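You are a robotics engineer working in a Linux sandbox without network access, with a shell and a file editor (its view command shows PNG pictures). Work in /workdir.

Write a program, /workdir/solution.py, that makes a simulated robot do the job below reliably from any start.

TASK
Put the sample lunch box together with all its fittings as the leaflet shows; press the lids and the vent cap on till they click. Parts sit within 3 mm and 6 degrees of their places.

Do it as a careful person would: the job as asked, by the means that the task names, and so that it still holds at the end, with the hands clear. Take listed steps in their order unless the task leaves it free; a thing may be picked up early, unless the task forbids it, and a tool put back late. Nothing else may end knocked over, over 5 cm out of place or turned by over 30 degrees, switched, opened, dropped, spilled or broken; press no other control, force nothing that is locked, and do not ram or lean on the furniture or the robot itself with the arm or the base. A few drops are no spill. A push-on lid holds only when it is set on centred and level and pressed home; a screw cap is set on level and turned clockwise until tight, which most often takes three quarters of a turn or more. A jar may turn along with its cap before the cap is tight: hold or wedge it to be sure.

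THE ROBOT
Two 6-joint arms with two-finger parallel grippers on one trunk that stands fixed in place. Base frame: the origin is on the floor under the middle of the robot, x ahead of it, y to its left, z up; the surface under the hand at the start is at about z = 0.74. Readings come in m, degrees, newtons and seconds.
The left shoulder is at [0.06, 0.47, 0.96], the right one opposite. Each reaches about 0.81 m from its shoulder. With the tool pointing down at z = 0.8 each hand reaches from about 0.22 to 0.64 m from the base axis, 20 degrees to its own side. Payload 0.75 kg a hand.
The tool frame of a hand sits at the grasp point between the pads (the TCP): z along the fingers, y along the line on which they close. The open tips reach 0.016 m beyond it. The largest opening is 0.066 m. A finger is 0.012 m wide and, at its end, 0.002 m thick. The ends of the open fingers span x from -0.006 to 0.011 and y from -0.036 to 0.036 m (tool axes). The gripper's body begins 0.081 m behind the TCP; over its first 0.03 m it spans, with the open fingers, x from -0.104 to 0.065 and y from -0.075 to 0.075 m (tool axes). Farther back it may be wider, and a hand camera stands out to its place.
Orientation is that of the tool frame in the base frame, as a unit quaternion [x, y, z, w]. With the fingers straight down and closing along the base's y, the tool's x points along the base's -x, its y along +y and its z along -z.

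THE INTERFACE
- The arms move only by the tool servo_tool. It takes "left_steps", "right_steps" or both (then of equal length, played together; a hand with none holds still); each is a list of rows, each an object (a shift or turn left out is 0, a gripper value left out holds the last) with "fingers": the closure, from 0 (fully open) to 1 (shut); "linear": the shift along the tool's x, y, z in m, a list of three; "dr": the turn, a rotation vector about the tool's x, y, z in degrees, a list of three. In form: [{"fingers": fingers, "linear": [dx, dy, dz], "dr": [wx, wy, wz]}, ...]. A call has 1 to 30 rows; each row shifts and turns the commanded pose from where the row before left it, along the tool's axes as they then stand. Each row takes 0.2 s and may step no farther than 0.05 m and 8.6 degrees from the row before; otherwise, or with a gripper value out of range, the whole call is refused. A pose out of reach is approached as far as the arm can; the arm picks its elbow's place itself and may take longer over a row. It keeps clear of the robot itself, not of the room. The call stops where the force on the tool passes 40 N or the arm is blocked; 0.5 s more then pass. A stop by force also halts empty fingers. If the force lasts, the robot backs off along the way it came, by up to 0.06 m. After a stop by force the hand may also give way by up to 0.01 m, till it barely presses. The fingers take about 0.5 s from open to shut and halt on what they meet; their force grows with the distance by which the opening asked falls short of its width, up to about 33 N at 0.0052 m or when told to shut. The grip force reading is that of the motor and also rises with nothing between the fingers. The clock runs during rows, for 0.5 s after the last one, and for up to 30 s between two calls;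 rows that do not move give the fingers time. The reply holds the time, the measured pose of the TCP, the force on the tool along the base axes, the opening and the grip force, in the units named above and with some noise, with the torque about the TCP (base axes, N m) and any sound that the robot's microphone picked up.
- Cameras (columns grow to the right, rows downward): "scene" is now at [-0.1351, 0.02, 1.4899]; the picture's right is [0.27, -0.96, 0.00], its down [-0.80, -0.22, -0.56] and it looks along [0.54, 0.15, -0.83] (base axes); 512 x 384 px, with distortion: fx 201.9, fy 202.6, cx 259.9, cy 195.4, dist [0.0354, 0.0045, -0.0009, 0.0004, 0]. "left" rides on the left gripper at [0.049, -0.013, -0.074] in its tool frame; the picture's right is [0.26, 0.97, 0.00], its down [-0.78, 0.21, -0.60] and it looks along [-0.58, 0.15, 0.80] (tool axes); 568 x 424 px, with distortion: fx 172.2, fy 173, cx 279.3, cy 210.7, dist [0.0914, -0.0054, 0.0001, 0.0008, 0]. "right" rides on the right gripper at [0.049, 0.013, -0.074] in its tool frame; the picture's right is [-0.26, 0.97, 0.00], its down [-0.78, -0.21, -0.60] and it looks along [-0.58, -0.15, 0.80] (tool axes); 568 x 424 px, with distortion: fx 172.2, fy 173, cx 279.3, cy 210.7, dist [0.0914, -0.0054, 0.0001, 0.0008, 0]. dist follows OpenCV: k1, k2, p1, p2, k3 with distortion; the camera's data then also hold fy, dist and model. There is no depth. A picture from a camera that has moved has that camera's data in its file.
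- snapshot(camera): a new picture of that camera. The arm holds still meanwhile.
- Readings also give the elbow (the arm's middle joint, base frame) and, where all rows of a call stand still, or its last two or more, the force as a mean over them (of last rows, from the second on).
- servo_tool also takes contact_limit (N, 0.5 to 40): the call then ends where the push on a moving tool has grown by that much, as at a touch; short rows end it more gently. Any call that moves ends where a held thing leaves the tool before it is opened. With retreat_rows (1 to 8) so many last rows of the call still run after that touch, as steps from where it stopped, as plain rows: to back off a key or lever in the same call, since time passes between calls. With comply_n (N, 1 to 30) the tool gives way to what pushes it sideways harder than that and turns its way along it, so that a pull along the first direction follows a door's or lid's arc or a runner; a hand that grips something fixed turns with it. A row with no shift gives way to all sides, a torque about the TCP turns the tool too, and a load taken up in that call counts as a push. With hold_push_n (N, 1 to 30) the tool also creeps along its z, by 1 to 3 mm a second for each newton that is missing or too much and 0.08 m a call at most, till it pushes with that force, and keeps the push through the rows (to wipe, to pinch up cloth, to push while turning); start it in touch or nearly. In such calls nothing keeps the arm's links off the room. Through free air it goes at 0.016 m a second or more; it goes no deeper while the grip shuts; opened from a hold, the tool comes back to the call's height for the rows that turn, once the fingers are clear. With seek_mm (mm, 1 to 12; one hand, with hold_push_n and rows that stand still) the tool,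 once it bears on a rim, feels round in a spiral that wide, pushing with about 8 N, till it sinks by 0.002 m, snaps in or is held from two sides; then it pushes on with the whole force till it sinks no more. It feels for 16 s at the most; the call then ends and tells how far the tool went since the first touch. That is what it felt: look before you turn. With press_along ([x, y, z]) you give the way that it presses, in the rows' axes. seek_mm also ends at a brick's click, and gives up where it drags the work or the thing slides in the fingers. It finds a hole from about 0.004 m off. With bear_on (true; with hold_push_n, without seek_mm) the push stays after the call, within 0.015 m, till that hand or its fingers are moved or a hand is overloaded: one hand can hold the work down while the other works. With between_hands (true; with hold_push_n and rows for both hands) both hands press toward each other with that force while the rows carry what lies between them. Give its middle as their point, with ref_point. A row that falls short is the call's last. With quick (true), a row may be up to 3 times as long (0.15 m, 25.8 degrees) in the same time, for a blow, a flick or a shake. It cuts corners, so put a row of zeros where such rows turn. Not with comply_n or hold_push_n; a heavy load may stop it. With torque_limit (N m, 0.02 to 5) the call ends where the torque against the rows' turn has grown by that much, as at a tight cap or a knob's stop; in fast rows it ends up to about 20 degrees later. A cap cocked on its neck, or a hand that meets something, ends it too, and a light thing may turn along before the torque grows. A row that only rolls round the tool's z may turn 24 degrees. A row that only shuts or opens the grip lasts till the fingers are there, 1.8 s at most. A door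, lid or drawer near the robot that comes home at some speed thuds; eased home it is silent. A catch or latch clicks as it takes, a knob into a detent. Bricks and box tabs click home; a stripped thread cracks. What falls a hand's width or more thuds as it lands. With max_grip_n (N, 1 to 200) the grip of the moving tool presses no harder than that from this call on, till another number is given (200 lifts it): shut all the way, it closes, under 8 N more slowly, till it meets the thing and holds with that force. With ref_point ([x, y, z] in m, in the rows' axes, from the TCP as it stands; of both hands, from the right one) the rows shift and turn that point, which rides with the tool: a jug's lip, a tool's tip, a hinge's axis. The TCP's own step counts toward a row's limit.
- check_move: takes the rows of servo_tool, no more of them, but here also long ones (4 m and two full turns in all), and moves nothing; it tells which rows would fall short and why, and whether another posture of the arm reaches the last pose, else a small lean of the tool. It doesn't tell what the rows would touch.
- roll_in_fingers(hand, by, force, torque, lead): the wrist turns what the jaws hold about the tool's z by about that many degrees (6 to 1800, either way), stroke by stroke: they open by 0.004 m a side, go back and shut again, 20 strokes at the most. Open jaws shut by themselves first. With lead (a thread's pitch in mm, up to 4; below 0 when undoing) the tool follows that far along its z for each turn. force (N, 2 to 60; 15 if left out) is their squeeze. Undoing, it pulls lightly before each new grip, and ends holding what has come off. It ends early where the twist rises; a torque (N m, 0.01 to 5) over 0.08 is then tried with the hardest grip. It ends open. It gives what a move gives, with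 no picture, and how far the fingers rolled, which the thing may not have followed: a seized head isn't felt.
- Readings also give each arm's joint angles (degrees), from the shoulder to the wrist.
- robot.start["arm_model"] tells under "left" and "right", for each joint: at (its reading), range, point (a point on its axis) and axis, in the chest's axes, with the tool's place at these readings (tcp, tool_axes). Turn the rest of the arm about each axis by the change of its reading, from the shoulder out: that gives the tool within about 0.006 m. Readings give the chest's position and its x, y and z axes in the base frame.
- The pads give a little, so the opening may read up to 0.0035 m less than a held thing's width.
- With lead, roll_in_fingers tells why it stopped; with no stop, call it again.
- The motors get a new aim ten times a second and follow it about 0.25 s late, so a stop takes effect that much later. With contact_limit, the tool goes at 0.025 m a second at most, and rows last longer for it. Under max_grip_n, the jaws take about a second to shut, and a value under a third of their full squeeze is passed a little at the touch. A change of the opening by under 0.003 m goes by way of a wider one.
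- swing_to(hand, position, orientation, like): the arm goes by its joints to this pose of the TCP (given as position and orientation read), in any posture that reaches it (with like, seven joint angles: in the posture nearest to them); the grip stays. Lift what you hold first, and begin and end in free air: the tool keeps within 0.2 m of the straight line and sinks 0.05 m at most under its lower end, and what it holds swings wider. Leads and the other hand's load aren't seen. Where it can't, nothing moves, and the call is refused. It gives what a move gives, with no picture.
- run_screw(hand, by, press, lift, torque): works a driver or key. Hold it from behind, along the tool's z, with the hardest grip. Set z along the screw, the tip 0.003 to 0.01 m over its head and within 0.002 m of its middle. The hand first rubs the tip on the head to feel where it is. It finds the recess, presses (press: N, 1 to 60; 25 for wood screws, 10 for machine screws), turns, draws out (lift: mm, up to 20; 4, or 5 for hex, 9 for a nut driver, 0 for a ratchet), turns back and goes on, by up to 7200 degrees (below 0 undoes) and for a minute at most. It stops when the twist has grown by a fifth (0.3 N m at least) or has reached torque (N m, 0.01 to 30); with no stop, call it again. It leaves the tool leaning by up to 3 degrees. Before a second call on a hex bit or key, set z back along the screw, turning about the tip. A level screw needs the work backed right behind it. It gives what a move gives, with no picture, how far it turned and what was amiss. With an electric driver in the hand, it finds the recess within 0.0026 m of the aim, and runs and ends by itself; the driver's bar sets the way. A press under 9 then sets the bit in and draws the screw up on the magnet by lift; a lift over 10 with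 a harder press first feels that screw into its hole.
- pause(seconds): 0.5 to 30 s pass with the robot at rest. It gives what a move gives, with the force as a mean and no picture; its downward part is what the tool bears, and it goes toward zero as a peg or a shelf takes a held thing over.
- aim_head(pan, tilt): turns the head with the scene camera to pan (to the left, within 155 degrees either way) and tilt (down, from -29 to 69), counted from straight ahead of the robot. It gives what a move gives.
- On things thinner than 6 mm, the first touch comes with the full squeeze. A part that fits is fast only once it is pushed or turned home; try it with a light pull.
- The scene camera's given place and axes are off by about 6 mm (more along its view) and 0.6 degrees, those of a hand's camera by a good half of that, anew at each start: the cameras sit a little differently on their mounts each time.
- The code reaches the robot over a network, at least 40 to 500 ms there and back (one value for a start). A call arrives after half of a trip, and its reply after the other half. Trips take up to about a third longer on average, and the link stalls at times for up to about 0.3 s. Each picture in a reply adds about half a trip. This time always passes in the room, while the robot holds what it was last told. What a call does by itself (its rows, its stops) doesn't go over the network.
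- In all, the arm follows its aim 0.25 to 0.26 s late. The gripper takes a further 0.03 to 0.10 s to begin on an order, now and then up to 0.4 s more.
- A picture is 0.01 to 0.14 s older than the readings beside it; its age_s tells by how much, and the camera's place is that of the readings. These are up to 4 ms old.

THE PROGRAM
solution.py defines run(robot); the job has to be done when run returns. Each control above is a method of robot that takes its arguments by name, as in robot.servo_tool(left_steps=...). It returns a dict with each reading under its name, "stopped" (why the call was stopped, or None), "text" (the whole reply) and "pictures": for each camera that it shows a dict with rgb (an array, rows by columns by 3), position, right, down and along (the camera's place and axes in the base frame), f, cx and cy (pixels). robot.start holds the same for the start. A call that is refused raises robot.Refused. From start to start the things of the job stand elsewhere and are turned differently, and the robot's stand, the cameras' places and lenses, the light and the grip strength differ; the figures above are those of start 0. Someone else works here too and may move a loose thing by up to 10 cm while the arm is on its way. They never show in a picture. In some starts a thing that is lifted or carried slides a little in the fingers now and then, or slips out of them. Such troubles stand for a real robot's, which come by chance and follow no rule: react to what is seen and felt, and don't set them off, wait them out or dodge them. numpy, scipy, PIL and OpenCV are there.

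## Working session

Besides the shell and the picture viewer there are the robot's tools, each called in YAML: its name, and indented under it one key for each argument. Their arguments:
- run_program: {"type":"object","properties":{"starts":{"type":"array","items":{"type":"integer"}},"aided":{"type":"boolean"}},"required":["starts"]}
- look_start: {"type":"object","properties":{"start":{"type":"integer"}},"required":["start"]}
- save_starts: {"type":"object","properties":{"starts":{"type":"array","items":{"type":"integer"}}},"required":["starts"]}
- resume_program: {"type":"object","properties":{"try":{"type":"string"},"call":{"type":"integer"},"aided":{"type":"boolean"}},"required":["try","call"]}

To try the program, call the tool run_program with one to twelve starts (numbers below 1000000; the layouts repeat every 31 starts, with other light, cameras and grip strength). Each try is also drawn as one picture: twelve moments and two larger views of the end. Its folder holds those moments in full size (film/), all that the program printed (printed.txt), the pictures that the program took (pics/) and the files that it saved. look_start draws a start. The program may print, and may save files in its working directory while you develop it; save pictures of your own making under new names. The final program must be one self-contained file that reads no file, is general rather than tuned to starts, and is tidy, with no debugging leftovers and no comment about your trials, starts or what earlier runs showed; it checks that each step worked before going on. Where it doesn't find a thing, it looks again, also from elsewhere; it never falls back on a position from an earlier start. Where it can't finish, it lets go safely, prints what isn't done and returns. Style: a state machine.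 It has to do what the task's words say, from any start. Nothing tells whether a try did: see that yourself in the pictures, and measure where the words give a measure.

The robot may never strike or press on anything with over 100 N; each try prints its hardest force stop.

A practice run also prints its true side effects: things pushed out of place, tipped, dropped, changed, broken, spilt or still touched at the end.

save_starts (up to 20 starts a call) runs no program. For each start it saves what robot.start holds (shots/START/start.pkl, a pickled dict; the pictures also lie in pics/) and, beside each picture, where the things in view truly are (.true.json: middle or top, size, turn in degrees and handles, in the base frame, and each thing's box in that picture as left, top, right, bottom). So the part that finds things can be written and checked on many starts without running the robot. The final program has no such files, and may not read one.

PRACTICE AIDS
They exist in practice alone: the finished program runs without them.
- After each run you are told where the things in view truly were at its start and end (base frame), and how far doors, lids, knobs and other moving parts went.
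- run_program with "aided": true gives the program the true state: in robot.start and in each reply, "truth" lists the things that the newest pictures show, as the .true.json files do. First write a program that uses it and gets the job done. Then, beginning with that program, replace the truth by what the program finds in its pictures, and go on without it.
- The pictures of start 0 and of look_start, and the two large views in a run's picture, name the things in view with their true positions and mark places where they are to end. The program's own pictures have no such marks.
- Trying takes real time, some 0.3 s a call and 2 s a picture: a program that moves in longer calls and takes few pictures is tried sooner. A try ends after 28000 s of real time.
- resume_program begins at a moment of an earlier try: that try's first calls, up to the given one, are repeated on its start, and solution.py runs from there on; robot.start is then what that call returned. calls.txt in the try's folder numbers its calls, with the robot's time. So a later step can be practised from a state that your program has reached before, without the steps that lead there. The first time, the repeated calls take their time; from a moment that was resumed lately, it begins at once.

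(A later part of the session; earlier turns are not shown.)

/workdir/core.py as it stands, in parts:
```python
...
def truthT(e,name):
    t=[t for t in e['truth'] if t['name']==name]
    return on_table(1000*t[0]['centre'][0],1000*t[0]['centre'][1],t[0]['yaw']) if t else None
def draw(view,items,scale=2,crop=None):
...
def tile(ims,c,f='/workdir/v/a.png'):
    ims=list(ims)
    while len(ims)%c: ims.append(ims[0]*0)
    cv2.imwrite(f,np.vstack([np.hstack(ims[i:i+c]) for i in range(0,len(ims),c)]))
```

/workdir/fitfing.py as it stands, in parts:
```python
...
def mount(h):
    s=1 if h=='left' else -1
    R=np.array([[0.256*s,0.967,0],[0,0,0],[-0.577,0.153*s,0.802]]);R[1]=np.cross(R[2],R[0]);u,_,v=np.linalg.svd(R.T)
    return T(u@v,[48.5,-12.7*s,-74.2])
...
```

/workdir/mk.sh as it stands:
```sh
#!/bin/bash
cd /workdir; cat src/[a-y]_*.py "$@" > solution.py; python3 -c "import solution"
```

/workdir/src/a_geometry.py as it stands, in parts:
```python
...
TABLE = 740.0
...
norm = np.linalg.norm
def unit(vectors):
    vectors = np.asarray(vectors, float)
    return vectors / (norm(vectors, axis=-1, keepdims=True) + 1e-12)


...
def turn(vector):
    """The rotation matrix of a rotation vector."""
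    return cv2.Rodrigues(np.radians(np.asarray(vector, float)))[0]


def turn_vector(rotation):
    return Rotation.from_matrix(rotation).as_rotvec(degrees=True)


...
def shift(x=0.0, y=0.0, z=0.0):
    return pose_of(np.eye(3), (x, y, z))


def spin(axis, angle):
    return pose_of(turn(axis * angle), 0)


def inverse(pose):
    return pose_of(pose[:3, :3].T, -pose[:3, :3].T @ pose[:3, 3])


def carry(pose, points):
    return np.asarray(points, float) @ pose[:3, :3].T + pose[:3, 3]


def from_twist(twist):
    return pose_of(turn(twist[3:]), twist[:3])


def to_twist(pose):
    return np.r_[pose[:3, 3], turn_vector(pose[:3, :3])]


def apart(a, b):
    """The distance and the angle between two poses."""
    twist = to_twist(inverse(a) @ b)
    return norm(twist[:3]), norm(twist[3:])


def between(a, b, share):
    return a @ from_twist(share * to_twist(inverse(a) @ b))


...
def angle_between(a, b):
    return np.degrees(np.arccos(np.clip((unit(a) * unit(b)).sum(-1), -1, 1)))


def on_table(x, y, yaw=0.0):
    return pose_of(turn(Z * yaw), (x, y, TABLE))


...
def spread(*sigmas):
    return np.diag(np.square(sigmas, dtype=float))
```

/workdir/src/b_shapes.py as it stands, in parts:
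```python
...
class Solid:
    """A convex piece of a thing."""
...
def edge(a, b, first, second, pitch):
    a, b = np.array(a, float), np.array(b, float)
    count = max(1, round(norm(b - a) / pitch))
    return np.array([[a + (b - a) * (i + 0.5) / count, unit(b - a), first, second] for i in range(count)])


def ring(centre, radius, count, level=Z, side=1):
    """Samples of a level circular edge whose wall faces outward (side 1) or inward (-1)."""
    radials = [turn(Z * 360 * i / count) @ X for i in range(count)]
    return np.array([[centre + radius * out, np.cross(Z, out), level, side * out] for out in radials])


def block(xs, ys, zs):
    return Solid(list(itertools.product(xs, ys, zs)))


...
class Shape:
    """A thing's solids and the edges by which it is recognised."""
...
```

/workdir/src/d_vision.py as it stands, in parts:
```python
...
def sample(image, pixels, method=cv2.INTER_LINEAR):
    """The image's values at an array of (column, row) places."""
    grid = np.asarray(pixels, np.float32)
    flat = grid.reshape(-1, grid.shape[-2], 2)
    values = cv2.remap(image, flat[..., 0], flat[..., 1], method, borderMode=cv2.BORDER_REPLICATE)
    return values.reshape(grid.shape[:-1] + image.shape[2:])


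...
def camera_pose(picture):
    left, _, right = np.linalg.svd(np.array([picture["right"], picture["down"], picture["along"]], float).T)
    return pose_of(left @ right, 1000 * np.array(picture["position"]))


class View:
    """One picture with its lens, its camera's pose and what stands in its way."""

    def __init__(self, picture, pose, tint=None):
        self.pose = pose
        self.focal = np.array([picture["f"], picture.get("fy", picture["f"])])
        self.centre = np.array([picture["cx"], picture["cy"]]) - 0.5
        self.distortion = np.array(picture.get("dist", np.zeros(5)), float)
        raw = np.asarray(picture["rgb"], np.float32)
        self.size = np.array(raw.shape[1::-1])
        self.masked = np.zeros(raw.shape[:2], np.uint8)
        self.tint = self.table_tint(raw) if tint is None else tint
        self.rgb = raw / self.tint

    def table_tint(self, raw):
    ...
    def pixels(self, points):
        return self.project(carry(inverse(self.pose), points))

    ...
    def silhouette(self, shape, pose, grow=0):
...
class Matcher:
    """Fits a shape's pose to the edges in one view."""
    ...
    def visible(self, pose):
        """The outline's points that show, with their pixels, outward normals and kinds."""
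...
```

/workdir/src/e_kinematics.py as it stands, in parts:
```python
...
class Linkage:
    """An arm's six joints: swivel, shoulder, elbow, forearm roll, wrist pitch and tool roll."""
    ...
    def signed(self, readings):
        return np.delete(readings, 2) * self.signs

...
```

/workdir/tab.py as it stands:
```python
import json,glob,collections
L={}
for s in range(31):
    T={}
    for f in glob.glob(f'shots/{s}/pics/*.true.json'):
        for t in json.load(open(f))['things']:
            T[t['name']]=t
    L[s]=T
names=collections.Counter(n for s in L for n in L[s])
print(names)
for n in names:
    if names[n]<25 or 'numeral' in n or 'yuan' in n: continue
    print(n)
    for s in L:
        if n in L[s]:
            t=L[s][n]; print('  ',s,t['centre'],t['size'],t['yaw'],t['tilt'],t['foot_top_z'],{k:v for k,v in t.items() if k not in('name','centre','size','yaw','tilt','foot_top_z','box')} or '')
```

View /workdir/v/a.png

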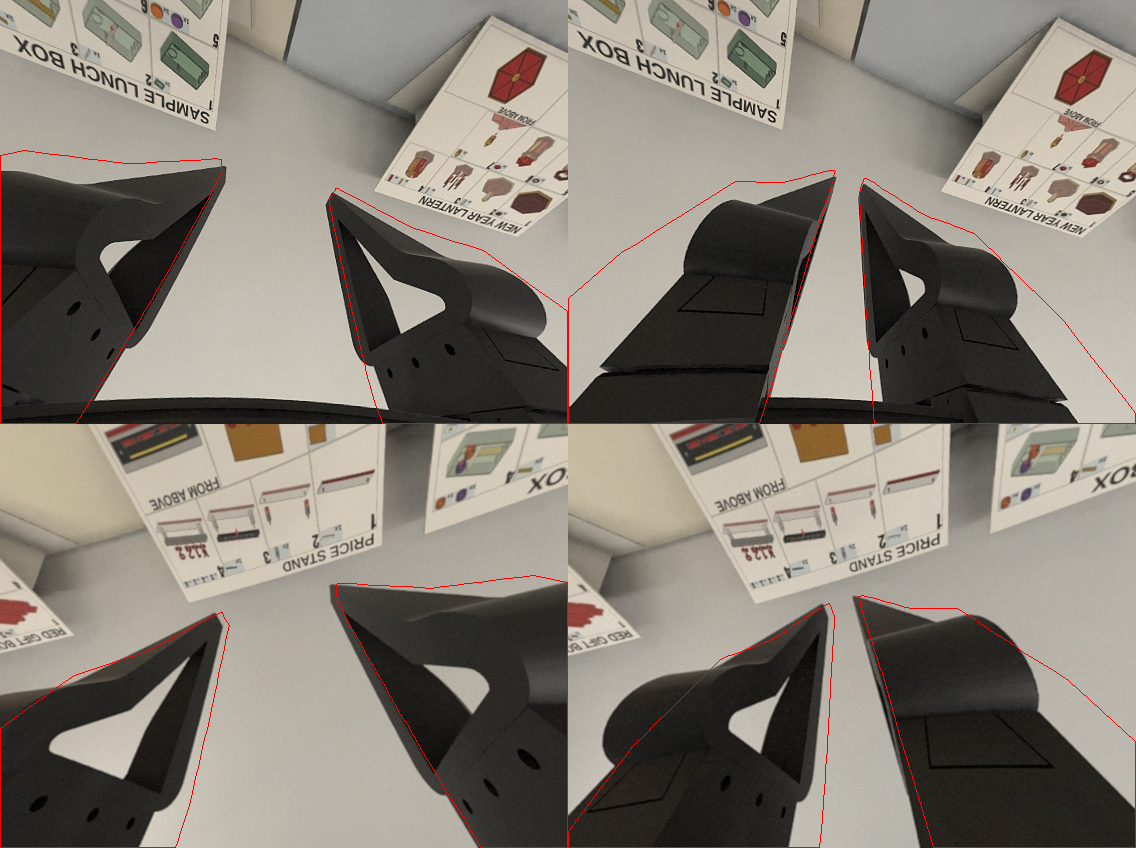

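```bash
cd /workdir; cat > src/c_parts.py <<'E'


# ---------------------------------------------------------------- the hand

WIDEST = 66.0
FINGERTIP = np.array([2.9, 0.0, 16.0])
# Sections of a finger in the tool frame: z, both ends in x, and both faces counted from the pad.
FINGER = [(16, -1.7, 7.6, 0.0, 2.35), (-21.2, -15.1, 15.4, 3.8, 18.1), (-36, -20.4, 22, 5.25, 24.5),
          (-57.5, -28.2, 22, 7.4, 27), (-81, -28, 18, 7.4, 27)]


def finger_sections(side, opening):
    return np.array([[(x, side * (opening / 2 + out), z) for x, out in
                      ((back, inner), (front, inner), (front, outer), (back, outer))]
                     for z, back, front, inner, outer in FINGER])


def fingers_shape(opening):
    solids, edges = [], []
    for side in (-1, 1):
        sections = finger_sections(side, opening)
        solids += [Solid(np.concatenate(sections[:2])), Solid(np.concatenate(sections[1:]))]
        edges += [edge(sections[0, 0], sections[3, 0], -side * Y, -X, 2.5)[1:-1],
                  edge(sections[0, 2], sections[1, 2], side * Y, X, 1.5)[1:-5],
                  edge(sections[0, 0], sections[0, 1], -side * Y, Z, 1.5)[1:-1]]
    return Shape("black", solids, edges)


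def hand_points(opening):
    """Points on the fingers, and on a box with some room around the gripper's body and camera."""
    points = []
    for side in (-1, 1):
        sections = finger_sections(side, opening)
        rims = np.concatenate([np.linspace(a, b, count, endpoint=False)
                               for a, b, count in zip(sections, sections[1:], (9, 3, 3, 2))])
        points.append(np.linspace(rims, np.roll(rims, -1, 1), 3, endpoint=False).reshape(-1, 3))
    body = np.array(list(itertools.product(np.linspace(-110, 72, 13), np.linspace(-80, 80, 11), (-72, -120))))
    body[body[:, 0] > 25, 2] += 12
    return np.concatenate(points + [body[(body[:, 2] > -100) | (abs(body[:, :2] - (-19, 0)) > (90, 79)).any(1)]])


# ---------------------------------------------------------------- the kit

def box_shape(half_x=94.8, half_y=62.8, top=59.7, wall=2.8, foot=1.0, seat_x=51.0, seat_y=29.0,
              seat_inner=18.5, seat_outer=21.3, seat_top=7.3):
    solids = [block((-half_x, half_x), (-half_y, half_y), (foot, 3))]
    edges = []
    for side in (-1, 1):
        solids += [block((-half_x, half_x), (side * half_y, side * (half_y - wall)), (foot, top)),
                   block((side * half_x, side * (half_x - wall)), (-half_y, half_y), (foot, top))]
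        for out, half, along in ((side * Y, half_y, X * (half_x - 7)), (side * X, half_x, Y * (half_y - 7))):
            for middle, first, second in ((out * half + Z * top, Z, out), (out * (half - wall) + Z * top, Z, -out),
                                          (out * half + Z * foot, -Z, out)):
                edges.append(edge(middle - along, middle + along, first, second, 2.5))
        seat = np.array([seat_x, side * seat_y, seat_top])
        edges += [ring(seat, seat_inner, 30, side=-1), ring(seat, seat_outer, 30)]
    return Shape("green", solids, edges)
E
cat > src/f_arm.py <<'E'


# ---------------------------------------------------------------- the arms

class Trouble(Exception):
    """A step has not worked."""


class Arm:
    """Moves one arm by true poses, making up for its joints' offsets and friction."""

    STIFFNESS = np.radians([90, 265, 227, 100, 100, 50])

    def __init__(self, robot, side):
        self.robot, self.side = robot, side
        self.linkage = Linkage(robot.start["arm_model"][side], robot.start["chest position"])
        self.outward = np.sign(self.linkage.shoulder[1])
        self.offsets = np.zeros(6)
        self.learned = np.zeros((2, 6))
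        self.command = self.tint = None
        self.anchored = False
        self.read(robot.start)
        self.given_mount = inverse(self.pose) @ camera_pose(robot.start["pictures"][side])
        self.mount = self.given_mount

    def read(self, reply):
        side = self.side
        rough = self.linkage.signed(np.array(reply[side + "_joint angles"]))
        tool = self.linkage.tool(rough)
        rotation = Rotation.from_quat(reply[side + "_orientation"]).as_matrix()
        miss = np.r_[1000 * np.array(reply[side + "_position"]) - tool[:3, 3], turn_vector(rotation @ tool[:3, :3].T)]
        jacobian = self.linkage.jacobian(rough)
        self.angles = rough + np.linalg.solve(jacobian.T @ jacobian + 4 * np.eye(6), jacobian.T @ miss)
        self.opening = 1000 * reply[side + "_grip_width"]
        self.force = np.array(reply[side + "_force"])
        self.reply = reply

    @property
    def pose(self):
        return self.linkage.tool(self.angles + self.offsets)

    def angles_for(self, poses):
        return self.linkage.angles(poses) - self.offsets

    def look(self):
        picture = self.robot.snapshot(camera=self.side)["pictures"][self.side]
        self.angles = self.linkage.angles(camera_pose(picture) @ inverse(self.given_mount))
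        return self.view_of(picture, self.opening)

    def view_of(self, picture, opening):
        angles = self.linkage.angles(camera_pose(picture) @ inverse(self.given_mount))
        tool = self.linkage.tool(angles + self.offsets)
        view = View(picture, tool @ self.mount, [(fingers_shape(opening), tool)], self.tint)
        self.tint = view.tint
        return view

    def swing(self, angles):
        """A move by the joints, after which the command is known exactly."""
        command = self.linkage.tool(angles - self.linkage.lags(angles).mean(0))
        self.read(self.robot.swing_to(hand=self.side, position=(command[:3, 3] / 1000).tolist(),
                                      orientation=Rotation.from_matrix(command[:3, :3]).as_quat().tolist()))
        self.command, self.anchored = command, True

    def send(self, commands, opening=None, **options):
        """Plays commanded joint angles as rows."""
        poses = [self.command]
        for angles in commands:
            start, goal = poses[-1], self.linkage.tool(angles)
            count = int(max(np.array(apart(start, goal)) / (48, 8.4))) + 1
            poses += [between(start, goal, (i + 1) / count) for i in range(count)]
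        twists = [to_twist(inverse(a) @ b) for a, b in zip(poses, poses[1:])]
        rows = [{"linear": (twist[:3] / 1000).tolist(), "dr": twist[3:].tolist()} for twist in twists]
        if opening is not None:
            rows[0]["fingers"] = float(np.clip(1 - opening / WIDEST, 0, 1))
        for first in range(0, len(rows), 30):
            self.read(self.robot.servo_tool(**{self.side + "_steps": rows[first:first + 30]}, **options))
        self.command = poses[-1]

    def follow(self, path, opening=None, learn=False):
        """Goes through joint angles, one row each, and comes to rest in the middle of the friction band."""
        commands, before = [], self.angles
        for angles in path:
            lags = self.linkage.lags(angles) + self.learned
            rising = np.clip(0.5 + (angles - before) * len(path) / 0.24, 0, 1)
            commands.append(angles - lags[0] * (1 - rising) - lags[1] * rising)
            before = angles
        self.send(commands + commands[-1:] + [before - lags.mean(0)], opening)
        if learn:
            miss = np.clip(self.angles - before, -0.25, 0.25)
            self.learned = np.clip(self.learned + 0.3 * miss * np.array([1 - rising, rising]) ** 2, -0.6, 0.6)

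    def line(self, goal, pace=20.0, **options):
        """Goes straight to a pose, by `pace` mm a row."""
        start = self.pose
        distance, angle = apart(start, goal)
        shares = eased(int(max(distance, 5 * angle) / pace) + 2)
        self.follow([self.angles_for(between(start, goal, share)) for share in shares], **options)

    def through(self, corners, **options):
        """Goes by the joints through a list of joint angles."""
        path, start = [], self.angles
        for goal in corners:
            count = int(max(abs(goal - start) / (4, 3.5, 4.5, 6, 6, 6.5))) + 1
            path += [start + share * (goal - start) for share in eased(count)]
            start = goal
        self.follow(path, **options)


def eased(count):
    shares = np.linspace(0, 1, count + 1)[1:]
    return (shares + np.sin(shares * np.pi / 2) ** 2) / 2
E
python3 - <<'E'
s=open('/workdir/src/d_vision.py').read()
s=s.replace('''    def __init__(self, picture, pose, tint=None):
        self.pose = pose
''','''    def __init__(self, picture, pose, blinds=(), tint=None):
        self.picture, self.pose = picture, pose
''').replace('''        self.tint = self.table_tint(raw) if''','''        for shape, place in blinds:
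            self.masked |= self.silhouette(shape, place, 3)
        self.tint = self.table_tint(raw) if''')
open('/workdir/src/d_vision.py','w').write(s)
E
cat > src/h_calibration.py <<'E'


# ---------------------------------------------------------------- calibration

class Calibration:
    """A Kalman filter for the arms' joint offsets and camera mounts, and for the box's place."""

    def __init__(self, arms, box):
        self.arms, self.box, self.first_pose = arms, box, box.pose
        self.state = np.zeros(27)
        self.covariance = spread(*2 * (1.2, 0.7, 0.7, 2.5, 1.0, 2.5, 2.6, 2.6, 4.2, 0.35, 0.35, 0.35), 20, 20, 5)

    def apply(self, state):
        for arm, own in zip(self.arms, (state[:12], state[12:24])):
            arm.offsets, arm.mount = own[:6], arm.given_mount @ from_twist(own[6:])
        if self.first_pose is not None:
            self.box.pose = self.first_pose @ shift(*state[24:26]) @ spin(Z, state[26])

    def absorb(self, arm, matcher, place, wobble):
        """Learns from where a picture shows a shape that the state puts at place()."""
        def seen(state):
            self.apply(state)
            return inverse(arm.pose @ arm.mount) @ place()

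        varied = [seen(self.state + 0.01 * step) for step in np.eye(len(self.state))]
        expected = seen(self.state)
        slopes = np.stack([to_twist(inverse(expected) @ pose) / 0.01 for pose in varied], 1)
        doubt = slopes @ self.covariance @ slopes.T + wobble
        guess = matcher.view.pose @ expected
        fit = matcher.fit(guess, doubt)
        self.last_fit = fit
        if fit.support < 0.5 or fit.count < 60:
            return False
        gain = self.covariance @ slopes.T @ np.linalg.inv(doubt)
        self.state = self.state + gain @ to_twist(inverse(guess) @ fit.pose)
        self.covariance = self.covariance - gain @ (doubt - fit.covariance) @ gain.T
        self.apply(self.state)
        return True

    def absorb_fingers(self, arm, view):
        matcher = Matcher(View(view.picture, view.pose, tint=view.tint), fingers_shape(arm.opening))
        return self.absorb(arm, matcher, lambda: arm.pose, spread(0.1, 0.1, 0.15, 0.1, 0.1, 0.1))

    def absorb_box(self, arm, view):
        wobble = spread(0.3, 0.3, 0.3, 0.15, 0.15, 0.1)
        return self.absorb(arm, Matcher(view, self.box.shape), lambda: self.box.pose, wobble)
E
cat > t.py <<'E'
exec(open('core.py').read())
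import sys,types,time
np.set_printoptions(precision=2)
for run,s in (('006_start3',3),('006_start10',10)):
    log=pickle.load(open(f'runs/{run}/log.pkl','rb')); st=pickle.load(open(f'shots/{s}/start.pkl','rb'))
    robot=types.SimpleNamespace(start=st); arms={h:Arm(robot,h) for h in('left','right')}
    B=truthT([e for e in log if e['tag']=='box'][0],'sample lunch box')
    box=types.SimpleNamespace(shape=box_shape(),pose=B@shift(8,-6)@spin(Z,2)); C=Calibration(list(arms.values()),box); ims=[]
    for h,a in arms.items():
        L=[e for e in log if e['h']==h]
        for e in L[6:7]+L[1:3]+L[7:17:2]:
            a.read(e['last']); robot.snapshot=lambda camera:{'pictures':{h:e['pic']}}
            t=time.time(); v=a.look(); ok=C.absorb_fingers(a,v); f=C.last_fit; o='F %d %.2f %d'%(ok,f.support,f.count)
            if e['tag']=='box':
                v=a.look(); ok=C.absorb_box(a,v); f=C.last_fit; o+=' B %d %.2f %d'%(ok,f.support,f.count)
            print(h[0],o,a.offsets,to_twist(inverse(a.given_mount)@a.mount),'%.2f'%(time.time()-t))
        v=a.look(); v.masked[:]=0; ims.append(draw(v,[(fingers_shape(a.opening),a.pose),(box.shape,box.pose)],1.4))
    print(to_twist(inverse(B)@box.pose),np.sqrt(np.diag(C.covariance)))
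tile(ims,2)
E
python3 t.py
```

```text
l F 1 0.88 103 B 1 0.82 401 [ 0.08  0.35  0.08 -1.95 -0.52 -2.15] [-0.53 -1.46 -9.16 -0.21  0.13  0.04] 0.57
l F 1 0.98 96 [ 0.08  0.35  0.08 -1.92 -0.51 -2.14] [-0.58 -1.54 -9.16 -0.24  0.15  0.03] 0.11
l F 1 0.98 89 [ 0.07  0.35  0.08 -1.92 -0.52 -2.15] [-0.59 -1.56 -9.17 -0.24  0.15  0.02] 0.10
l F 1 0.82 103 B 1 0.83 388 [ 0.02  0.25  0.13 -1.98  0.02 -2.95] [-0.63 -1.61 -9.12 -0.26  0.17  0.02] 0.27
l F 1 0.90 103 B 1 0.87 324 [-0.15  0.27  0.09 -1.88  0.01 -2.62] [-0.75 -1.83 -9.05 -0.39  0.24  0.01] 0.26
l F 1 0.92 102 B 1 0.68 464 [-0.13  0.35 -0.04 -1.87  0.04 -2.64] [-0.75 -1.87 -9.04 -0.42  0.23  0.01] 0.37
l F 1 0.90 102 B 1 0.67 356 [-0.15  0.34 -0.06 -1.81  0.08 -2.6 ] [-0.75 -1.96 -9.01 -0.47  0.23  0.01] 0.41
l F 1 0.94 102 B 1 0.73 423 [-0.15  0.37 -0.12 -1.79  0.1  -2.62] [-0.8  -1.97 -9.01 -0.47  0.26  0.01] 0.40
r F 1 0.96 105 B 1 0.66 361 [-0.16 -0.04  0.25  2.15  0.17 -0.37] [ 4.46 -0.31 -0.02 -0.1  -0.07 -0.3 ] 0.47
r F 1 0.98 98 [-0.16 -0.04  0.24  2.12  0.16 -0.36] [ 4.49 -0.39  0.05 -0.12 -0.1  -0.31] 0.16
r F 1 0.98 86 [-0.16 -0.04  0.24  2.1   0.17 -0.35] [ 4.51 -0.41  0.07 -0.11 -0.11 -0.32] 0.15
r F 1 0.96 106 B 1 0.82 373 [-0.43  0.    0.32  2.18 -0.56 -0.81] [ 4.59 -0.45  0.07 -0.15 -0.16 -0.33] 0.39
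r F 1 0.92 106 B 1 0.65 421 [-0.43 -0.07  0.45  2.12 -0.66 -0.73] [ 4.57 -0.45  0.06 -0.15 -0.15 -0.34] 0.40
r F 1 0.88 106 B 1 0.67 509 [-0.39  0.16  0.1   1.96 -0.58 -0.7 ] [ 4.63 -0.44  0.07 -0.14 -0.19 -0.35] 0.43
r F 1 0.91 106 B 1 0.63 480 [-0.42  0.17  0.1   1.93 -0.62 -0.81] [ 4.68 -0.43  0.08 -0.14 -0.23 -0.36] 0.43
r F 1 0.92 106 B 1 0.68 388 [-0.48  0.2   0.08  1.97 -0.76 -0.96] [ 4.75 -0.44  0.07 -0.15 -0.28 -0.38] 0.33
[-2.36  0.36  0.    0.    0.    0.26] [0.08 0.21 0.32 0.1  0.13 0.21 0.16 0.13 0.12 0.07 0.08 0.06 0.13 0.11 0.19 0.09 0.1  0.25 0.13 0.12 0.11 0.06 0.07 0.05 1.02 1.11 0.18]
l F 1 0.85 107 B 1 0.81 403 [-0.03  0.06  0.03 -2.55  0.03 -0.54] [-2.13  3.23  3.32 -0.13  0.12 -0.22] 0.45
l F 1 0.97 106 [-0.03  0.05  0.04 -2.58  0.06 -0.48] [-2.21  3.26  3.28 -0.1   0.18 -0.24] 0.18
l F 1 0.98 93 [-0.03  0.05  0.04 -2.61  0.07 -0.45] [-2.24  3.28  3.28 -0.07  0.2  -0.25] 0.16
l F 1 0.68 107 B 1 0.81 357 [ 0.16  0.08 -0.06 -3.12 -0.7   0.96] [-2.26  3.31  3.27 -0.06  0.21 -0.25] 0.39
l F 1 0.87 107 B 1 0.81 323 [ 0.16  0.11 -0.1  -3.14 -0.73  0.81] [-2.28  3.32  3.28 -0.06  0.22 -0.25] 0.34
l F 1 0.85 107 B 1 0.70 393 [ 0.21  0.14 -0.1  -3.18 -0.83  0.5 ] [-2.33  3.32  3.28 -0.06  0.25 -0.24] 0.43
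l F 1 0.92 107 B 1 0.64 344 [ 0.28  0.13 -0.06 -3.28 -0.88  0.45] [-2.34  3.44  3.24  0.01  0.26 -0.24] 0.39
l F 1 0.96 107 B 1 0.70 410 [ 0.31  0.09 -0.01 -3.37 -0.86  0.43] [-2.4   3.5   3.22  0.05  0.31 -0.22] 0.34
r F 1 0.95 105 B 1 0.59 396 [-0.04 -0.21  0.3   0.65  0.29 -2.49] [-1.15  4.13  2.32 -0.22 -0.16 -0.2 ] 0.51
r F 1 0.97 105 [-0.04 -0.21  0.3   0.64  0.3  -2.48] [-1.14  4.15  2.28 -0.19 -0.17 -0.21] 0.18
r F 1 0.98 92 [-0.04 -0.2   0.3   0.61  0.31 -2.47] [-1.11  4.17  2.28 -0.17 -0.19 -0.21] 0.11
r F 1 0.93 105 B 1 0.61 368 [-0.22 -0.15  0.33  0.6  -0.13 -2.69] [-1.09  4.16  2.28 -0.19 -0.21 -0.22] 0.35
r F 1 0.91 105 B 1 0.71 310 [-0.3   0.15 -0.17  0.75  0.01 -3.16] [-1.06  4.2   2.27 -0.16 -0.22 -0.22] 0.44
r F 1 0.88 105 B 1 0.69 440 [-0.29  0.16 -0.18  0.75 -0.03 -3.15] [-1.09  4.2   2.26 -0.16 -0.2  -0.22] 0.42
r F 1 0.91 105 B 1 0.56 444 [-0.31  0.2  -0.24  0.72 -0.01 -3.2 ] [-1.09  4.3   2.23 -0.1  -0.21 -0.24] 0.38
r F 1 0.90 105 B 1 0.71 428 [-0.21  0.06 -0.    0.62  0.03 -2.84] [-1.15  4.46  2.17 -0.   -0.17 -0.24] 0.36
[ 1.07  0.71  0.    0.    0.   -0.21] [0.11 0.2  0.33 0.1  0.14 0.21 0.12 0.12 0.1  0.06 0.07 0.05 0.14 0.16 0.26 0.09 0.1  0.3  0.12 0.12 0.1  0.06 0.07 0.05 1.09 1.26 0.21]
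```

View /workdir/v/a.png

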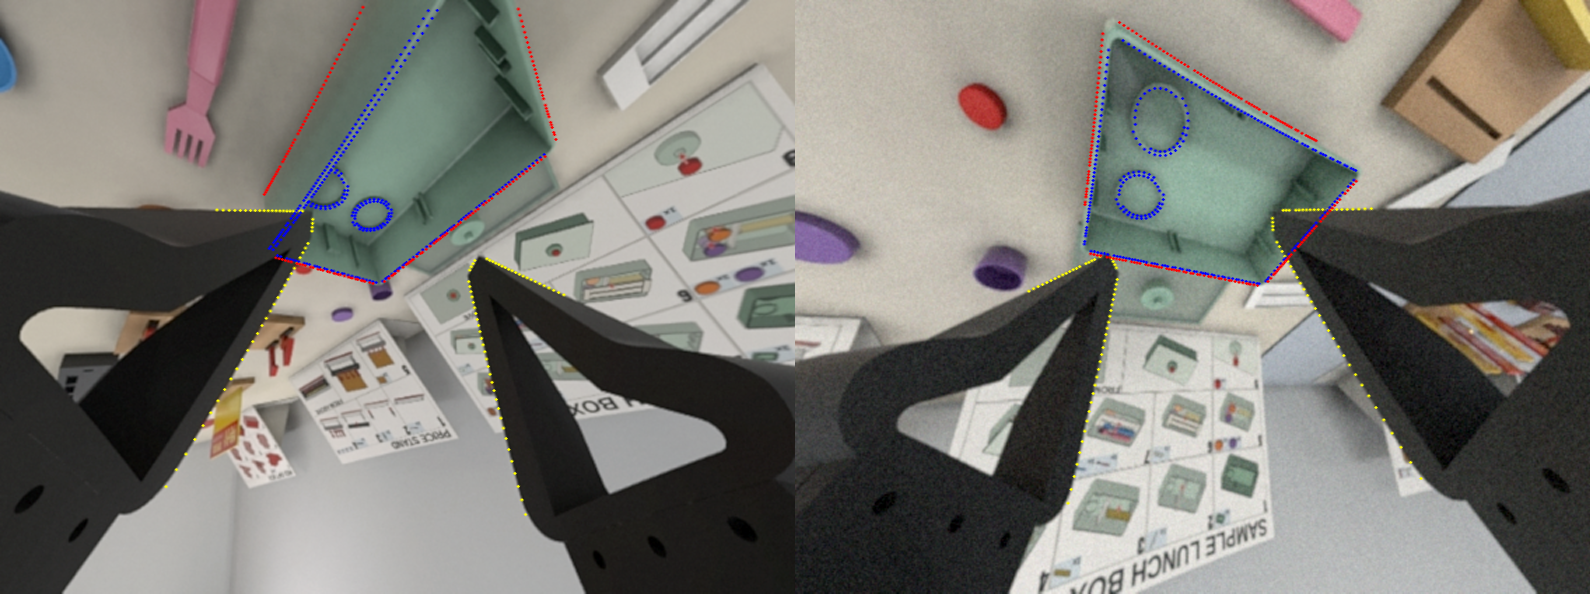

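```bash
cd /workdir; cat > src/g_room.py <<'E'


# ---------------------------------------------------------------- free room

class Room:
    """How high things stand on the table, with several margins around them."""

    CORNER, SIZE = np.array([100, -520]), np.array([720, 1100])
    MARGINS = (1, 2, 4, 7)

    def __init__(self, placed):
        heights = np.zeros(self.SIZE, np.uint8)
        solids = [carry(pose, solid.corners) for shape, pose in placed for solid in shape.solids]
        for corners in sorted(solids, key=lambda corners: corners[:, 2].max()):
            rim = cv2.convexHull((8 * (corners[:, :2] - self.CORNER)[:, ::-1]).astype(np.int32))
            cv2.fillConvexPoly(heights, rim, int(np.clip(corners[:, 2].max() - TABLE + 0.5, 0, 255)), shift=3)
        self.maps = np.stack([cv2.dilate(heights, cv2.getStructuringElement(cv2.MORPH_ELLIPSE, (2 * margin + 1,) * 2))
                              for margin in self.MARGINS], -1)

    def heights(self, points):
        cells = np.clip(points[..., :2] - self.CORNER + 0.5, 0, self.SIZE - 1).astype(int)
        return self.maps[cells[..., 0], cells[..., 1]]

    def clearance(self, poses, points):
        """For each pose, the widest margin that its points keep sideways, or 0."""
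        poses = np.asarray(poses, np.float32)
        points = points.astype(np.float32) @ poses[:, :3, :3].transpose(0, 2, 1) + poses[:, None, :3, 3]
        free = (self.heights(points) < points[..., 2:] - TABLE).all(1)
        return np.r_[0, self.MARGINS][free.sum(1)]


DOWN = spin(Y, 180)
BEARINGS = np.array([spin(Z, toward) @ spin(Y, -tilt) @ spin(Z, roll) @ DOWN for tilt in range(0, 61, 12)
                     for toward in range(-120, 121, 20 if tilt else 360) for roll in range(0, 360, 20)])


def viewpoint(arm, room, target, distance, wish):
    """Joint angles from which an arm's camera sees a point well; wish(angles, sights) adds to their cost."""
    sights = unit([(-ahead, aside, 1) for ahead, aside in ((0, 0), (0.2, 0), (0, 0.4), (0, -0.4), (0.6, 0))])
    spots = arm.mount[:3, 3] + np.concatenate([sights * distance * stretch for stretch in (1, 1.3, 1.8)])
    costs = np.repeat(np.add.outer((0, 30, 70), (3, 0, 10, 10, 25)).ravel(), len(BEARINGS)).astype(float)
    poses = np.concatenate([shift(*target) @ BEARINGS @ shift(*-spot) for spot in spots])
    angles, sights = arm.angles_for(poses), unit(target - (poses @ arm.mount)[:, :3, 3])
    costs += wish(angles, sights)
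    order = np.flatnonzero(arm.linkage.margin(angles) > 4)
    order = order[np.argsort(costs[order])]
    hand = hand_points(WIDEST)
    for first in range(0, len(order), 100):
        some = order[first:first + 100]
        clear = room.clearance(shift(z=-25) @ poses[some], hand) == Room.MARGINS[-1]
        if clear.any():
            return angles[some[clear][0]], costs[some[clear][0]]
    return None, np.inf
E
cat > exp/common.py <<'E'

np.set_printoptions(precision=2,suppress=True,linewidth=170)
import pickle,types,time
class Rec:
    def __init__(s,robot):
        s.r=robot; s.start=robot.start; s.Refused=robot.Refused; s.truth={t['name']:t for t in robot.start.get('truth',[])}
    def __getattr__(s,n):
        def f(**k):
            r=getattr(s.r,n)(**k)
            if n=='snapshot': s.truth={**s.truth,**{t['name']:t for t in r.get('truth',[])}}
            return r
        return f
    def T(s,n): t=s.truth[n]; return on_table(1000*t['centre'][0],1000*t['centre'][1],t['yaw'])
def prepare(robot,log,P):
    arms=[Arm(robot,'left'),Arm(robot,'right')]
    box=types.SimpleNamespace(shape=box_shape(),pose=robot.T('sample lunch box')); C=Calibration(arms,box)
    C.covariance[24:,24:]=spread(.4,.4,.4)
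    def park(a): a.swing(a.angles_for(shift(330,470*a.outward,1030)@DOWN))
    def look(a,tag):
        v=a.look(); log.append(dict(h=a.side,tag=tag,pic=v.picture,opening=a.opening,truth=robot.truth)); return v
    room=Room([(Shape('wood',[block((100,800),(-500,560),(0,62))]),on_table(0,0)),(Shape('wood',[block((235,400),(-600,600),(0,250))]),on_table(*box.pose[:2,3]))])
    for a in arms: park(a)
    for a in arms:
        for x,tilt,w in ((330,0,66),(410,15,66),(490,30,66)):
            a.through([a.angles_for(shift(x,30+170*a.outward,1000-20*(tilt>0))@spin(Y,180-tilt)@spin(X,-a.outward*tilt*0.0))],opening=w); v=look(a,'survey'); C.absorb_fingers(a,v); P(a.angles)
        for r4,r6,d,w in ((0,0,220,66),(-30,-65,200,66),(30,-130,200,50),(0,0,160,66),(30,65,200,40),(-30,130,200,66)):
            q,c=viewpoint(a,room,box.pose[:3,3]+30*Z,d,lambda q,s:abs(q[:,3]-r4)*.5+abs(q[:,5]-r6)*.5+angle_between(s,-Z)*.7+np.maximum(50-q[:,2],0))
            a.through([q],opening=w); v=look(a,'box'); C.absorb_fingers(a,v); ok=C.absorb_box(a,v); P(q,c,a.angles-q,ok,C.last_fit[1:3],a.offsets)
        a.through([a.angles_for(shift(330,470*a.outward,1030)@DOWN)])
    return arms,box,C,room,look
def save(robot,log,arms):
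    pickle.dump(dict(log=log,start={k:v for k,v in robot.start.items()},cal={a.side:(a.offsets,a.mount,a.tint) for a in arms}),open('log.pkl','wb'))
E
cat > exp/t3.py <<'E'
def run(robot):
    robot=Rec(robot); out=open('out.txt','w'); log=[]; t0=time.time()
    def P(*a): print('%.0f'%(time.time()-t0),*a,file=out,flush=True)
    arms,box,C,room,look=prepare(robot,log,P)
    things=[(Shape('wood',[block(*[(-500*s,500*s) for s in t['size'][:2]],(0,1000*t['foot_top_z'][1]-740))]),robot.T(n)) for n,t in robot.truth.items() if 'foot_top_z' in t]
    room=Room(things+[(Shape('wood',[block((235,400),(-600,600),(0,250))]),on_table(*box.pose[:2,3]))])
    for a in arms:
        for n in ('sample lunch box','grooved divider','short divider','orange sauce pot','cutlery rest','thick spoon','thick fork','orange pot lid','lunch box lid','vent cap'):
            c=1000*np.array(robot.truth[n]['centre'])
            if c[1]*a.outward<0: continue
            for az,el in ((0,0),(0,50),(90,40),(-90,40),(180,30)):
                want=turn(Z*az)@turn(Y*-el)@-Z; d=115 if max(robot.truth[n]['size'])<0.05 else 135
                q,cost=viewpoint(a,room,c,d,lambda q,s:angle_between(s,want)+abs(q-a.angles).max(1)*.1+np.maximum(45-q[:,2],0))
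                up=np.array([0,-9,0,0,0,0]); a.through([a.angles+up,q+up,q]); look(a,n); P(n,az,cost,a.angles-q,a.reply['stopped'])
        a.through([a.angles+up,a.angles_for(shift(330,470*a.outward,1030)@DOWN)])
    save(robot,log,arms)
E
./mk.sh exp/common.py exp/t3.py; python3 - <<'E'
exec(open('/workdir/core.py').read())
import types
st=pickle.load(open('/workdir/shots/8/start.pkl','rb')); r=types.SimpleNamespace(start=st)
for h in('left','right'):
    a=Arm(r,h)
    for x,tilt in ((330,0),(410,15),(490,30)): print(a.angles_for(shift(x,30+170*a.outward,1000-20*(tilt>0))@spin(Y,180-tilt)))
E
python3 tab.py 2>/dev/null | head -0
```

```text
[-45.    5.3  95.1   0.   79.7 -45. ]
[-42.2  10.1  93.8  11.   65.3 -45.8]
[-39.3  15.5  90.   23.4  52.8 -50. ]
[50.7 13.7 83.6 -0.  82.8 50.7]
[ 47.9  18.1  82.3 -11.8  69.9  51. ]
[ 45.   23.1  78.3 -24.4  58.8  54.1]
```

```bash
cd /workdir; python3 - <<'E'
import pickle
log=pickle.load(open('runs/006_start3/log.pkl','rb'))
d={t['name']:t for e in log for t in e['truth']}
print(d['vent cap']); print([(n,t['size'],t.get('foot_top_z')) for n,t in d.items()][12:])
E
```

```text
{'name': 'vent cap', 'centre': [0.572, -0.149, 0.748], 'size': [0.02, 0.02, 0.016], 'yaw': -131.0, 'tilt': 0, 'foot_top_z': [0.74, 0.756]}
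[('nine numeral', [0.038, 0.008, 0.071], [0.745, 0.816]), ('seven numeral', [0.038, 0.008, 0.07], [0.745, 0.815]), ('one numeral', [0.038, 0.008, 0.071], [0.745, 0.816]), ('yuan sign', [0.038, 0.008, 0.07], [0.745, 0.815]), ('divider holder', [0.14, 0.085, 0.017], [0.74, 0.757]), ('yellow pane', [0.05, 0.005, 0.132], [0.745, 0.877]), ('two numeral', [0.038, 0.008, 0.071], [0.745, 0.816]), ('four numeral', [0.038, 0.008, 0.07], [0.745, 0.815]), ('numeral holder', [0.115, 0.2, 0.017], [0.74, 0.757]), ('lunch box leaflet', [0.42, 0.193, 0.265], [0.74, 1.005])]
```

```bash
cd /workdir; sed -i "s/if 'foot_top_z' in t\]/if 'foot_top_z' in t and 'leaflet' not in n]/" exp/t3.py; ./mk.sh exp/common.py exp/t3.py
```

```text
(no output)
```

run_program:
  starts: [8,26]
  aided: true

```text
start 8: the program ran to its end; ended at 457 s after 167 calls; force stops 0; side effects: none; picture: runs/011_start8/film.png
truly, at the start (base frame, m): sample lunch box middle [0.419, -0.008, 0.771], turned -91.0 degrees; grooved divider middle [0.303, 0.25, 0.744], turned 96.0 degrees; short divider middle [0.351, 0.193, 0.762], turned -90.0 degrees; orange sauce pot middle [0.272, -0.102, 0.754], turned 156.0 degrees; purple sauce pot middle [0.383, -0.173, 0.754], turned -152.0 degrees; cutlery rest middle [0.565, 0.231, 0.744], turned 174.0 degrees; thick spoon middle [0.251, 0.049, 0.746], turned -87.0 degrees; thick fork middle [0.319, 0.01, 0.746], turned -90.0 degrees; orange pot lid middle [0.265, -0.176, 0.746], turned -131.0 degrees; purple pot lid middle [0.537, -0.2, 0.746], turned 63.0 degrees; lunch box lid middle [0.591, -0.038, 0.757], turned -91.0 degrees; vent cap middle [0.246, -0.272, 0.748], turned 95.0 degrees; divider holder middle [0.373, 0.193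, 0.748], turned -90.0 degrees; two numeral middle [0.335, -0.317, 0.78], turned -90.0 degrees; yuan sign middle [0.415, -0.317, 0.78], turned -90.0 degrees; seven numeral middle [0.335, -0.373, 0.78], turned -90.0 degrees
truly, at the end (base frame, m): sample lunch box middle [0.419, -0.008, 0.771], turned -91.0 degrees; grooved divider middle [0.303, 0.25, 0.744], turned 96.0 degrees; short divider middle [0.351, 0.193, 0.762], turned -90.0 degrees; orange sauce pot middle [0.272, -0.102, 0.754], turned 156.0 degrees; purple sauce pot middle [0.383, -0.173, 0.754], turned -152.0 degrees; cutlery rest middle [0.565, 0.231, 0.744], turned 174.0 degrees; thick spoon middle [0.251, 0.049, 0.746], turned -87.0 degrees; thick fork middle [0.319, 0.01, 0.746], turned -90.0 degrees; orange pot lid middle [0.32, -0.231, 0.746], turned -127.0 degrees; purple pot lid middle [0.537, -0.2, 0.746], turned 63.0 degrees; lunch box lid middle [0.591, -0.038, 0.757], turned -91.0 degrees; vent cap middle [0.246, -0.272, 0.748], turned 95.0 degrees; yellow pane middle [0.482, 0.555, 0.811], turned -90.0 degrees; seven numeral middle [0.335, -0.373, 0.78], turned -90.0 degrees; nine numeral middle [0.415, -0.373, 0.78], turned -90.0 degrees; numeral rail middle [0.3, -0.56, 0.758], turned -90.0 degrees

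start 26: the program ran to its end; ended at 475 s after 159 calls; force stops 0; side effects: none; picture: runs/011_start26/film.png
truly, at the start (base frame, m): sample lunch box middle [0.415, 0.01, 0.771], turned -91.0 degrees; grooved divider middle [0.424, 0.23, 0.757], turned 72.0 degrees; short divider middle [0.273, 0.214, 0.762], turned -98.0 degrees; orange sauce pot middle [0.347, -0.216, 0.754], turned -137.0 degrees; purple sauce pot middle [0.505, -0.202, 0.754], turned 18.0 degrees; cutlery rest middle [0.564, 0.245, 0.744], turned 33.0 degrees; thick spoon middle [0.523, 0.138, 0.746], turned -4.0 degrees; thick fork middle [0.303, 0.001, 0.746], turned -91.0 degrees; orange pot lid middle [0.383, -0.132, 0.746], turned 105.0 degrees; purple pot lid middle [0.504, -0.142, 0.746], turned 177.0 degrees; lunch box lid middle [0.57, 0.01, 0.757], turned -90.0 degrees; vent cap middle [0.288, -0.172, 0.748], turned -7.0 degrees; divider holder middle [0.294, 0.21, 0.748], turned -98.0 degrees; two numeral middle [0.335, -0.317, 0.78], turned -90.0 degrees; yuan sign middle [0.415, -0.317, 0.78], turned -90.0 degrees; seven numeral middle [0.335, -0.373, 0.78], turned -90.0 degrees
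truly, at the end (base frame, m): sample lunch box middle [0.415, 0.01, 0.771], turned -91.0 degrees; grooved divider middle [0.424, 0.23, 0.757], turned 72.0 degrees; short divider middle [0.273, 0.214, 0.762], turned -98.0 degrees; orange sauce pot middle [0.347, -0.216, 0.754], turned -137.0 degrees; purple sauce pot middle [0.505, -0.202, 0.754], turned 18.0 degrees; cutlery rest middle [0.564, 0.245, 0.744], turned 33.0 degrees; thick spoon middle [0.523, 0.138, 0.746], turned -4.0 degrees; thick fork middle [0.303, 0.001, 0.746], turned -91.0 degrees; orange pot lid middle [0.383, -0.132, 0.746], turned 105.0 degrees; purple pot lid middle [0.504, -0.142, 0.746], turned 177.0 degrees; lunch box lid middle [0.57, 0.01, 0.757], turned -90.0 degrees; vent cap middle [0.288, -0.172, 0.748], turned -7.0 degrees; seven numeral middle [0.335, -0.373, 0.78], turned -90.0 degrees; yellow pane middle [0.482, 0.555, 0.811], turned -90.0 degrees; nine numeral middle [0.415, -0.373, 0.78], turned -90.0 degrees; numeral rail middle [0.3, -0.56, 0.758], turned -90.0 degrees
```

```bash
cd /workdir; cat $(ls -d runs/* | tail -1)/out.txt | cut -c1-190 | awk 'NR<12 || NR%6==0'
```

```text
4 [-45.07   5.03  95.27   0.06  79.45 -44.76]
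5 [-41.94  10.05  93.54  11.14  65.41 -45.74]
7 [-39.24  15.43  89.66  23.25  53.08 -49.92]
10 [-56.04  42.36  55.1    7.35  72.92   2.39] 20.19264765915881 [-0.2   0.22 -0.68 -0.13  0.49 -0.09] True (np.float64(0.7651551498190292), 424) [ 1.78 -0.21  0.35 -5.14  0.27 -1.95]
13 [-41.8   46.5   56.35 -19.47  73.81 -71.83] 18.401837331749938 [ 0.13 -0.19  0.53  0.13  0.05  0.27] True (np.float64(0.7001899043722516), 414) [ 2.11 -0.14  0.3  -5.74  0.01 -1.09]
16 [ -52.54   47.33   47.89    5.74   84.61 -129.35] 17.567188527037743 [-0.12 -0.41  1.07  0.13 -0.51  0.28] True (np.float64(0.7100089310315768), 243) [ 2.06 -0.15  0.44 -5.64 -0.25 -1.44]
19 [-52.99  47.62  56.44   3.55  64.06  -8.77] 22.223791330617605 [-0.14  0.37 -0.58  0.2   0.46 -0.08] True (np.float64(0.7696824788218255), 341) [ 2.03 -0.42  0.94 -5.59 -0.62 -1.48]
22 [-66.75  44.52  58.99  29.14  67.66  69.17] 14.331520333259105 [-0.38  0.28 -0.22  0.01 -0.03 -0.33] True (np.float64(0.7159680398818806), 306) [ 2.05 -0.38  0.86 -5.6  -0.52 -1.38]
26 [-54.15  44.41  53.96 -13.72  66.31 134.88] 23.699307649530372 [-0.18 -0.56  0.61  0.25 -0.38 -0.13] True (np.float64(0.7377140782591131), 289) [ 2.05 -0.39  0.91 -5.58 -0.59 -1.22]
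31 [50.89 13.65 83.57 -0.07 82.5  50.75]
33 [ 47.71  17.99  82.14 -11.58  69.78  51.02]
35 [ 44.86  23.2   78.12 -24.28  58.69  54.21]
52 [ 48.88  42.59  53.76   3.13  82.83 129.59] 19.769680610321572 [ 0.1   0.22 -0.23 -0.12 -0.24  0.09] True (np.float64(0.8410135316987233), 325) [ 0.98  0.8  -0.55 -3.14  0.58  0.27]
71 short divider 0 3.2679564394656015 [ 0.91 -4.42  0.78 -5.43  0.36  4.44] None
89 cutlery rest 0 9.60174520023356 [ 0.39 -4.22 -0.15 -6.45 -1.97  4.  ] None
107 thick spoon 90 10.110111217270234 [ 0.02 -6.09  1.14 -0.64 -0.58  0.31] None
130 thick fork -90 28.882157447181317 [-0.1  -5.22  0.17 -0.3   0.73 -1.23] None
159 sample lunch box 180 43.854817879983216 [ 0.13 -0.13 -0.19 -0.36 -0.2   0.05] None
176 orange pot lid 0 4.873630216043516 [-0.45 -3.78 -0.21  2.58 -0.05 -2.3 ] None
196 lunch box lid 0 38.24197719085344 [-0.62 -3.5   0.52  3.33 -1.02 -0.91] None
212 vent cap 90 30.5714751440106 [-1.71 -6.7   0.51  9.13  8.9  -6.68] None
```

```bash
cd /workdir; for s in 8 26; do cat runs/011_start$s/out.txt | cut -c1-120 | sed -n '19,25p;44,52p' | sed 's/\.[0-9]\{6,\}//'; done; sed -n '38,50p' runs/011_start26/calls.txt | cut -c1-250
```

```text
56 grooved divider 0 7 [ 0.09 -0.04 -0.08 -0.08  0.17  0.02] None
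59 grooved divider 0 14 [ 0.05 -5.88 -0.27 -0.48 -0.24  0.58] None
63 grooved divider 90 14 [ 0.28 -5.06  0.61 -2.11 -0.81  1.47] None
67 grooved divider -90 14 [-0.09 -3.8   0.48 -1.29  3.48 -0.27] None
69 grooved divider 180 21 [ 0.53 -3.67  0.67 -5.32  1.47  4.62] None
71 short divider 0 3 [ 0.91 -4.42  0.78 -5.43  0.36  4.44] None
75 short divider 0 12 [ 0.07 -5.35 -0.22 -0.66 -0.43  0.39] None
144 sample lunch box 0 21 [ 0.28 -0.04  0.38  0.02  0.14  0.05] None
147 sample lunch box 0 12 [-0.02  0.01  0.02  0.47 -0.21  0.09] None
151 sample lunch box 90 27 [ 0.1  -0.12 -0.02 -0.44 -0.08  0.12] None
155 sample lunch box -90 50 [ 0.08  0.09  0.44  0.27 -0.45  0.06] None
159 sample lunch box 180 43 [ 0.13 -0.13 -0.19 -0.36 -0.2   0.05] None
162 orange sauce pot 0 7 [ 0.07 -0.13 -0.03 -0.06 -0.38 -0.04] None
165 orange sauce pot 0 24 [ 0.04 -4.87  0.13  0.26 -0.14 -0.29] None
169 orange sauce pot 90 24 [-0.38 -3.05  0.23  2.98  1.94 -1.85] None
172 orange sauce pot -90 18 [-0.14 -3.68 -0.15  0.87  0.01 -0.52] None
61 sample lunch box 0 40 [ 0.01 -0.46  0.36  0.03 -0.14  0.15] None
64 sample lunch box 0 12 [ 0.1  -0.02 -0.04 -0.35  0.02  0.51] None
66 sample lunch box 90 42 [ 0.06 -0.22 -0.06 -0.32  0.04  0.34] None
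70 sample lunch box -90 26 [-0.16  0.24 -0.35  0.41  0.12 -0.31] None
73 sample lunch box 180 38 [-0.12 -0.1  -0.36  0.21  0.38 -0.26] None
75 grooved divider 0 5 [-0.02 -0.29  0.41 -0.27 -0.41  0.2 ] None
78 grooved divider 0 15 [ 0.17 -0.32 -0.09 -0.41 -0.33  0.47] None
142 thick fork 0 8 [ 0.2  -6.77  0.04 -2.91  0.23  1.69] None
146 thick fork 0 8 [ 0.04 -6.82 -0.34 -1.32 -0.05  0.78] None
149 thick fork 90 19 [ 0.08 -6.37 -1.01 -1.77  0.31  0.58] None
154 thick fork -90 28 [ 0.24 -6.09 -0.66 -3.92  0.95  2.32] None
157 thick fork 180 21 [ 0.36 -6.59 -0.19 -3.18  0.5   1.57] None
160 lunch box lid 0 38 [ 0.64 -5.19 -0.76 -4.98  0.56  0.89] None
163 lunch box lid 0 35 [ 0.33 -5.41 -0.74 -4.62  0.41  1.21] None
165 lunch box lid 90 68 [ 0.61 -5.55  0.15 -5.36 -0.52  1.82] None
168 lunch box lid -90 32 [ 0.34 -4.83 -1.04 -7.28  0.54  3.59] None
38 92.9 s snapshot
39 96.6 s servo_tool
40 97.0 s snapshot
41 103.2 s servo_tool
42 109.6 s servo_tool
43 110.0 s snapshot
44 115.4 s servo_tool
45 115.9 s snapshot
46 120.8 s servo_tool
47 121.3 s snapshot
48 128.5 s servo_tool
49 130.2 s servo_tool
50 130.7 s snapshot
```

```bash
cd /workdir; cat >> core.py <<'E'
import types,sys,time
def load(run):
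    D=pickle.load(open(glob.glob(f'/workdir/runs/{run}/log.pkl')[0],'rb')); r=types.SimpleNamespace(start=D['start']); arms={}
    for h,c in D['cal'].items(): a=arms[h]=Arm(r,h); a.offsets,a.mount,a.tint=c
    for e in D['log']: e['arm']=arms.get(e['h'])
    return D['log']
def vw(e):
    if 'view' not in e: e['view']=e['arm'].view_of(e['pic'],e['opening'])
    return e['view']
def tT(e,n):
    t=e['truth'][n]; return on_table(1000*t['centre'][0],1000*t['centre'][1],t['yaw'])
def tone(rgb,gain=1): return np.clip(255*(np.clip(gain*rgb[...,::-1]*np.array([.92,1,1.04]),0,9)/1.55)**0.8,0,255).astype(np.uint8)
def zoom(v,c,mm,size,items=(),xdir=None,gain=1):
    eye=v.pose[:3,3]; z=unit(c-eye)
    x=unit(np.cross(z,Z)) if xdir is None else unit(xdir-z*(xdir@z))
    y=np.cross(z,x)
    if y[2]>0: x,y=-x,-y
    s=mm/size[0]; u,w=np.meshgrid((np.arange(size[0])-size[0]/2)*s,(np.arange(size[1])-size[1]/2)*s)
    im=np.ascontiguousarray(tone(sample(v.rgb,v.pixels(c+u[...,None]*x+w[...,None]*y),cv2.INTER_CUBIC),gain))
    for it in items:
        pts,px,n,k=Matcher(v,it[0],it[2] if len(it)>2 else ()).visible(it[1]); P=carry(it[1],pts)-eye; P=P/(P@z)[:,None]*norm(c-eye)
        for p,kk in zip(P,k): cv2.circle(im,(int(16*(p@x/s+size[0]/2)),int(16*(p@y/s+size[1]/2))),12,[(0,0,255),(255,0,0),(0,255,255),(255,0,255)][kk],-1,cv2.LINE_AA,4)
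    return im
E
cat > t.py <<'E'
exec(open('core.py').read())
L=load('011_start26')+load('011_start8'); ims=[]
for n,mm in(('orange sauce pot',60),('orange pot lid',60),('vent cap',40)):
    for e in [e for e in L if e['tag']==n][:5]: ims.append(zoom(vw(e),1000*np.array(e['truth'][n]['centre']),mm,(250,250),gain=1.3))
n='lunch box lid'
for e in [e for e in L if e['tag']==n][:10]: ims.append(zoom(vw(e),1000*np.array(e['truth'][n]['centre'])+8*Z,70,(250,250)))
tile(ims,5)
E
python3 t.py
```

```text
(no output)
```

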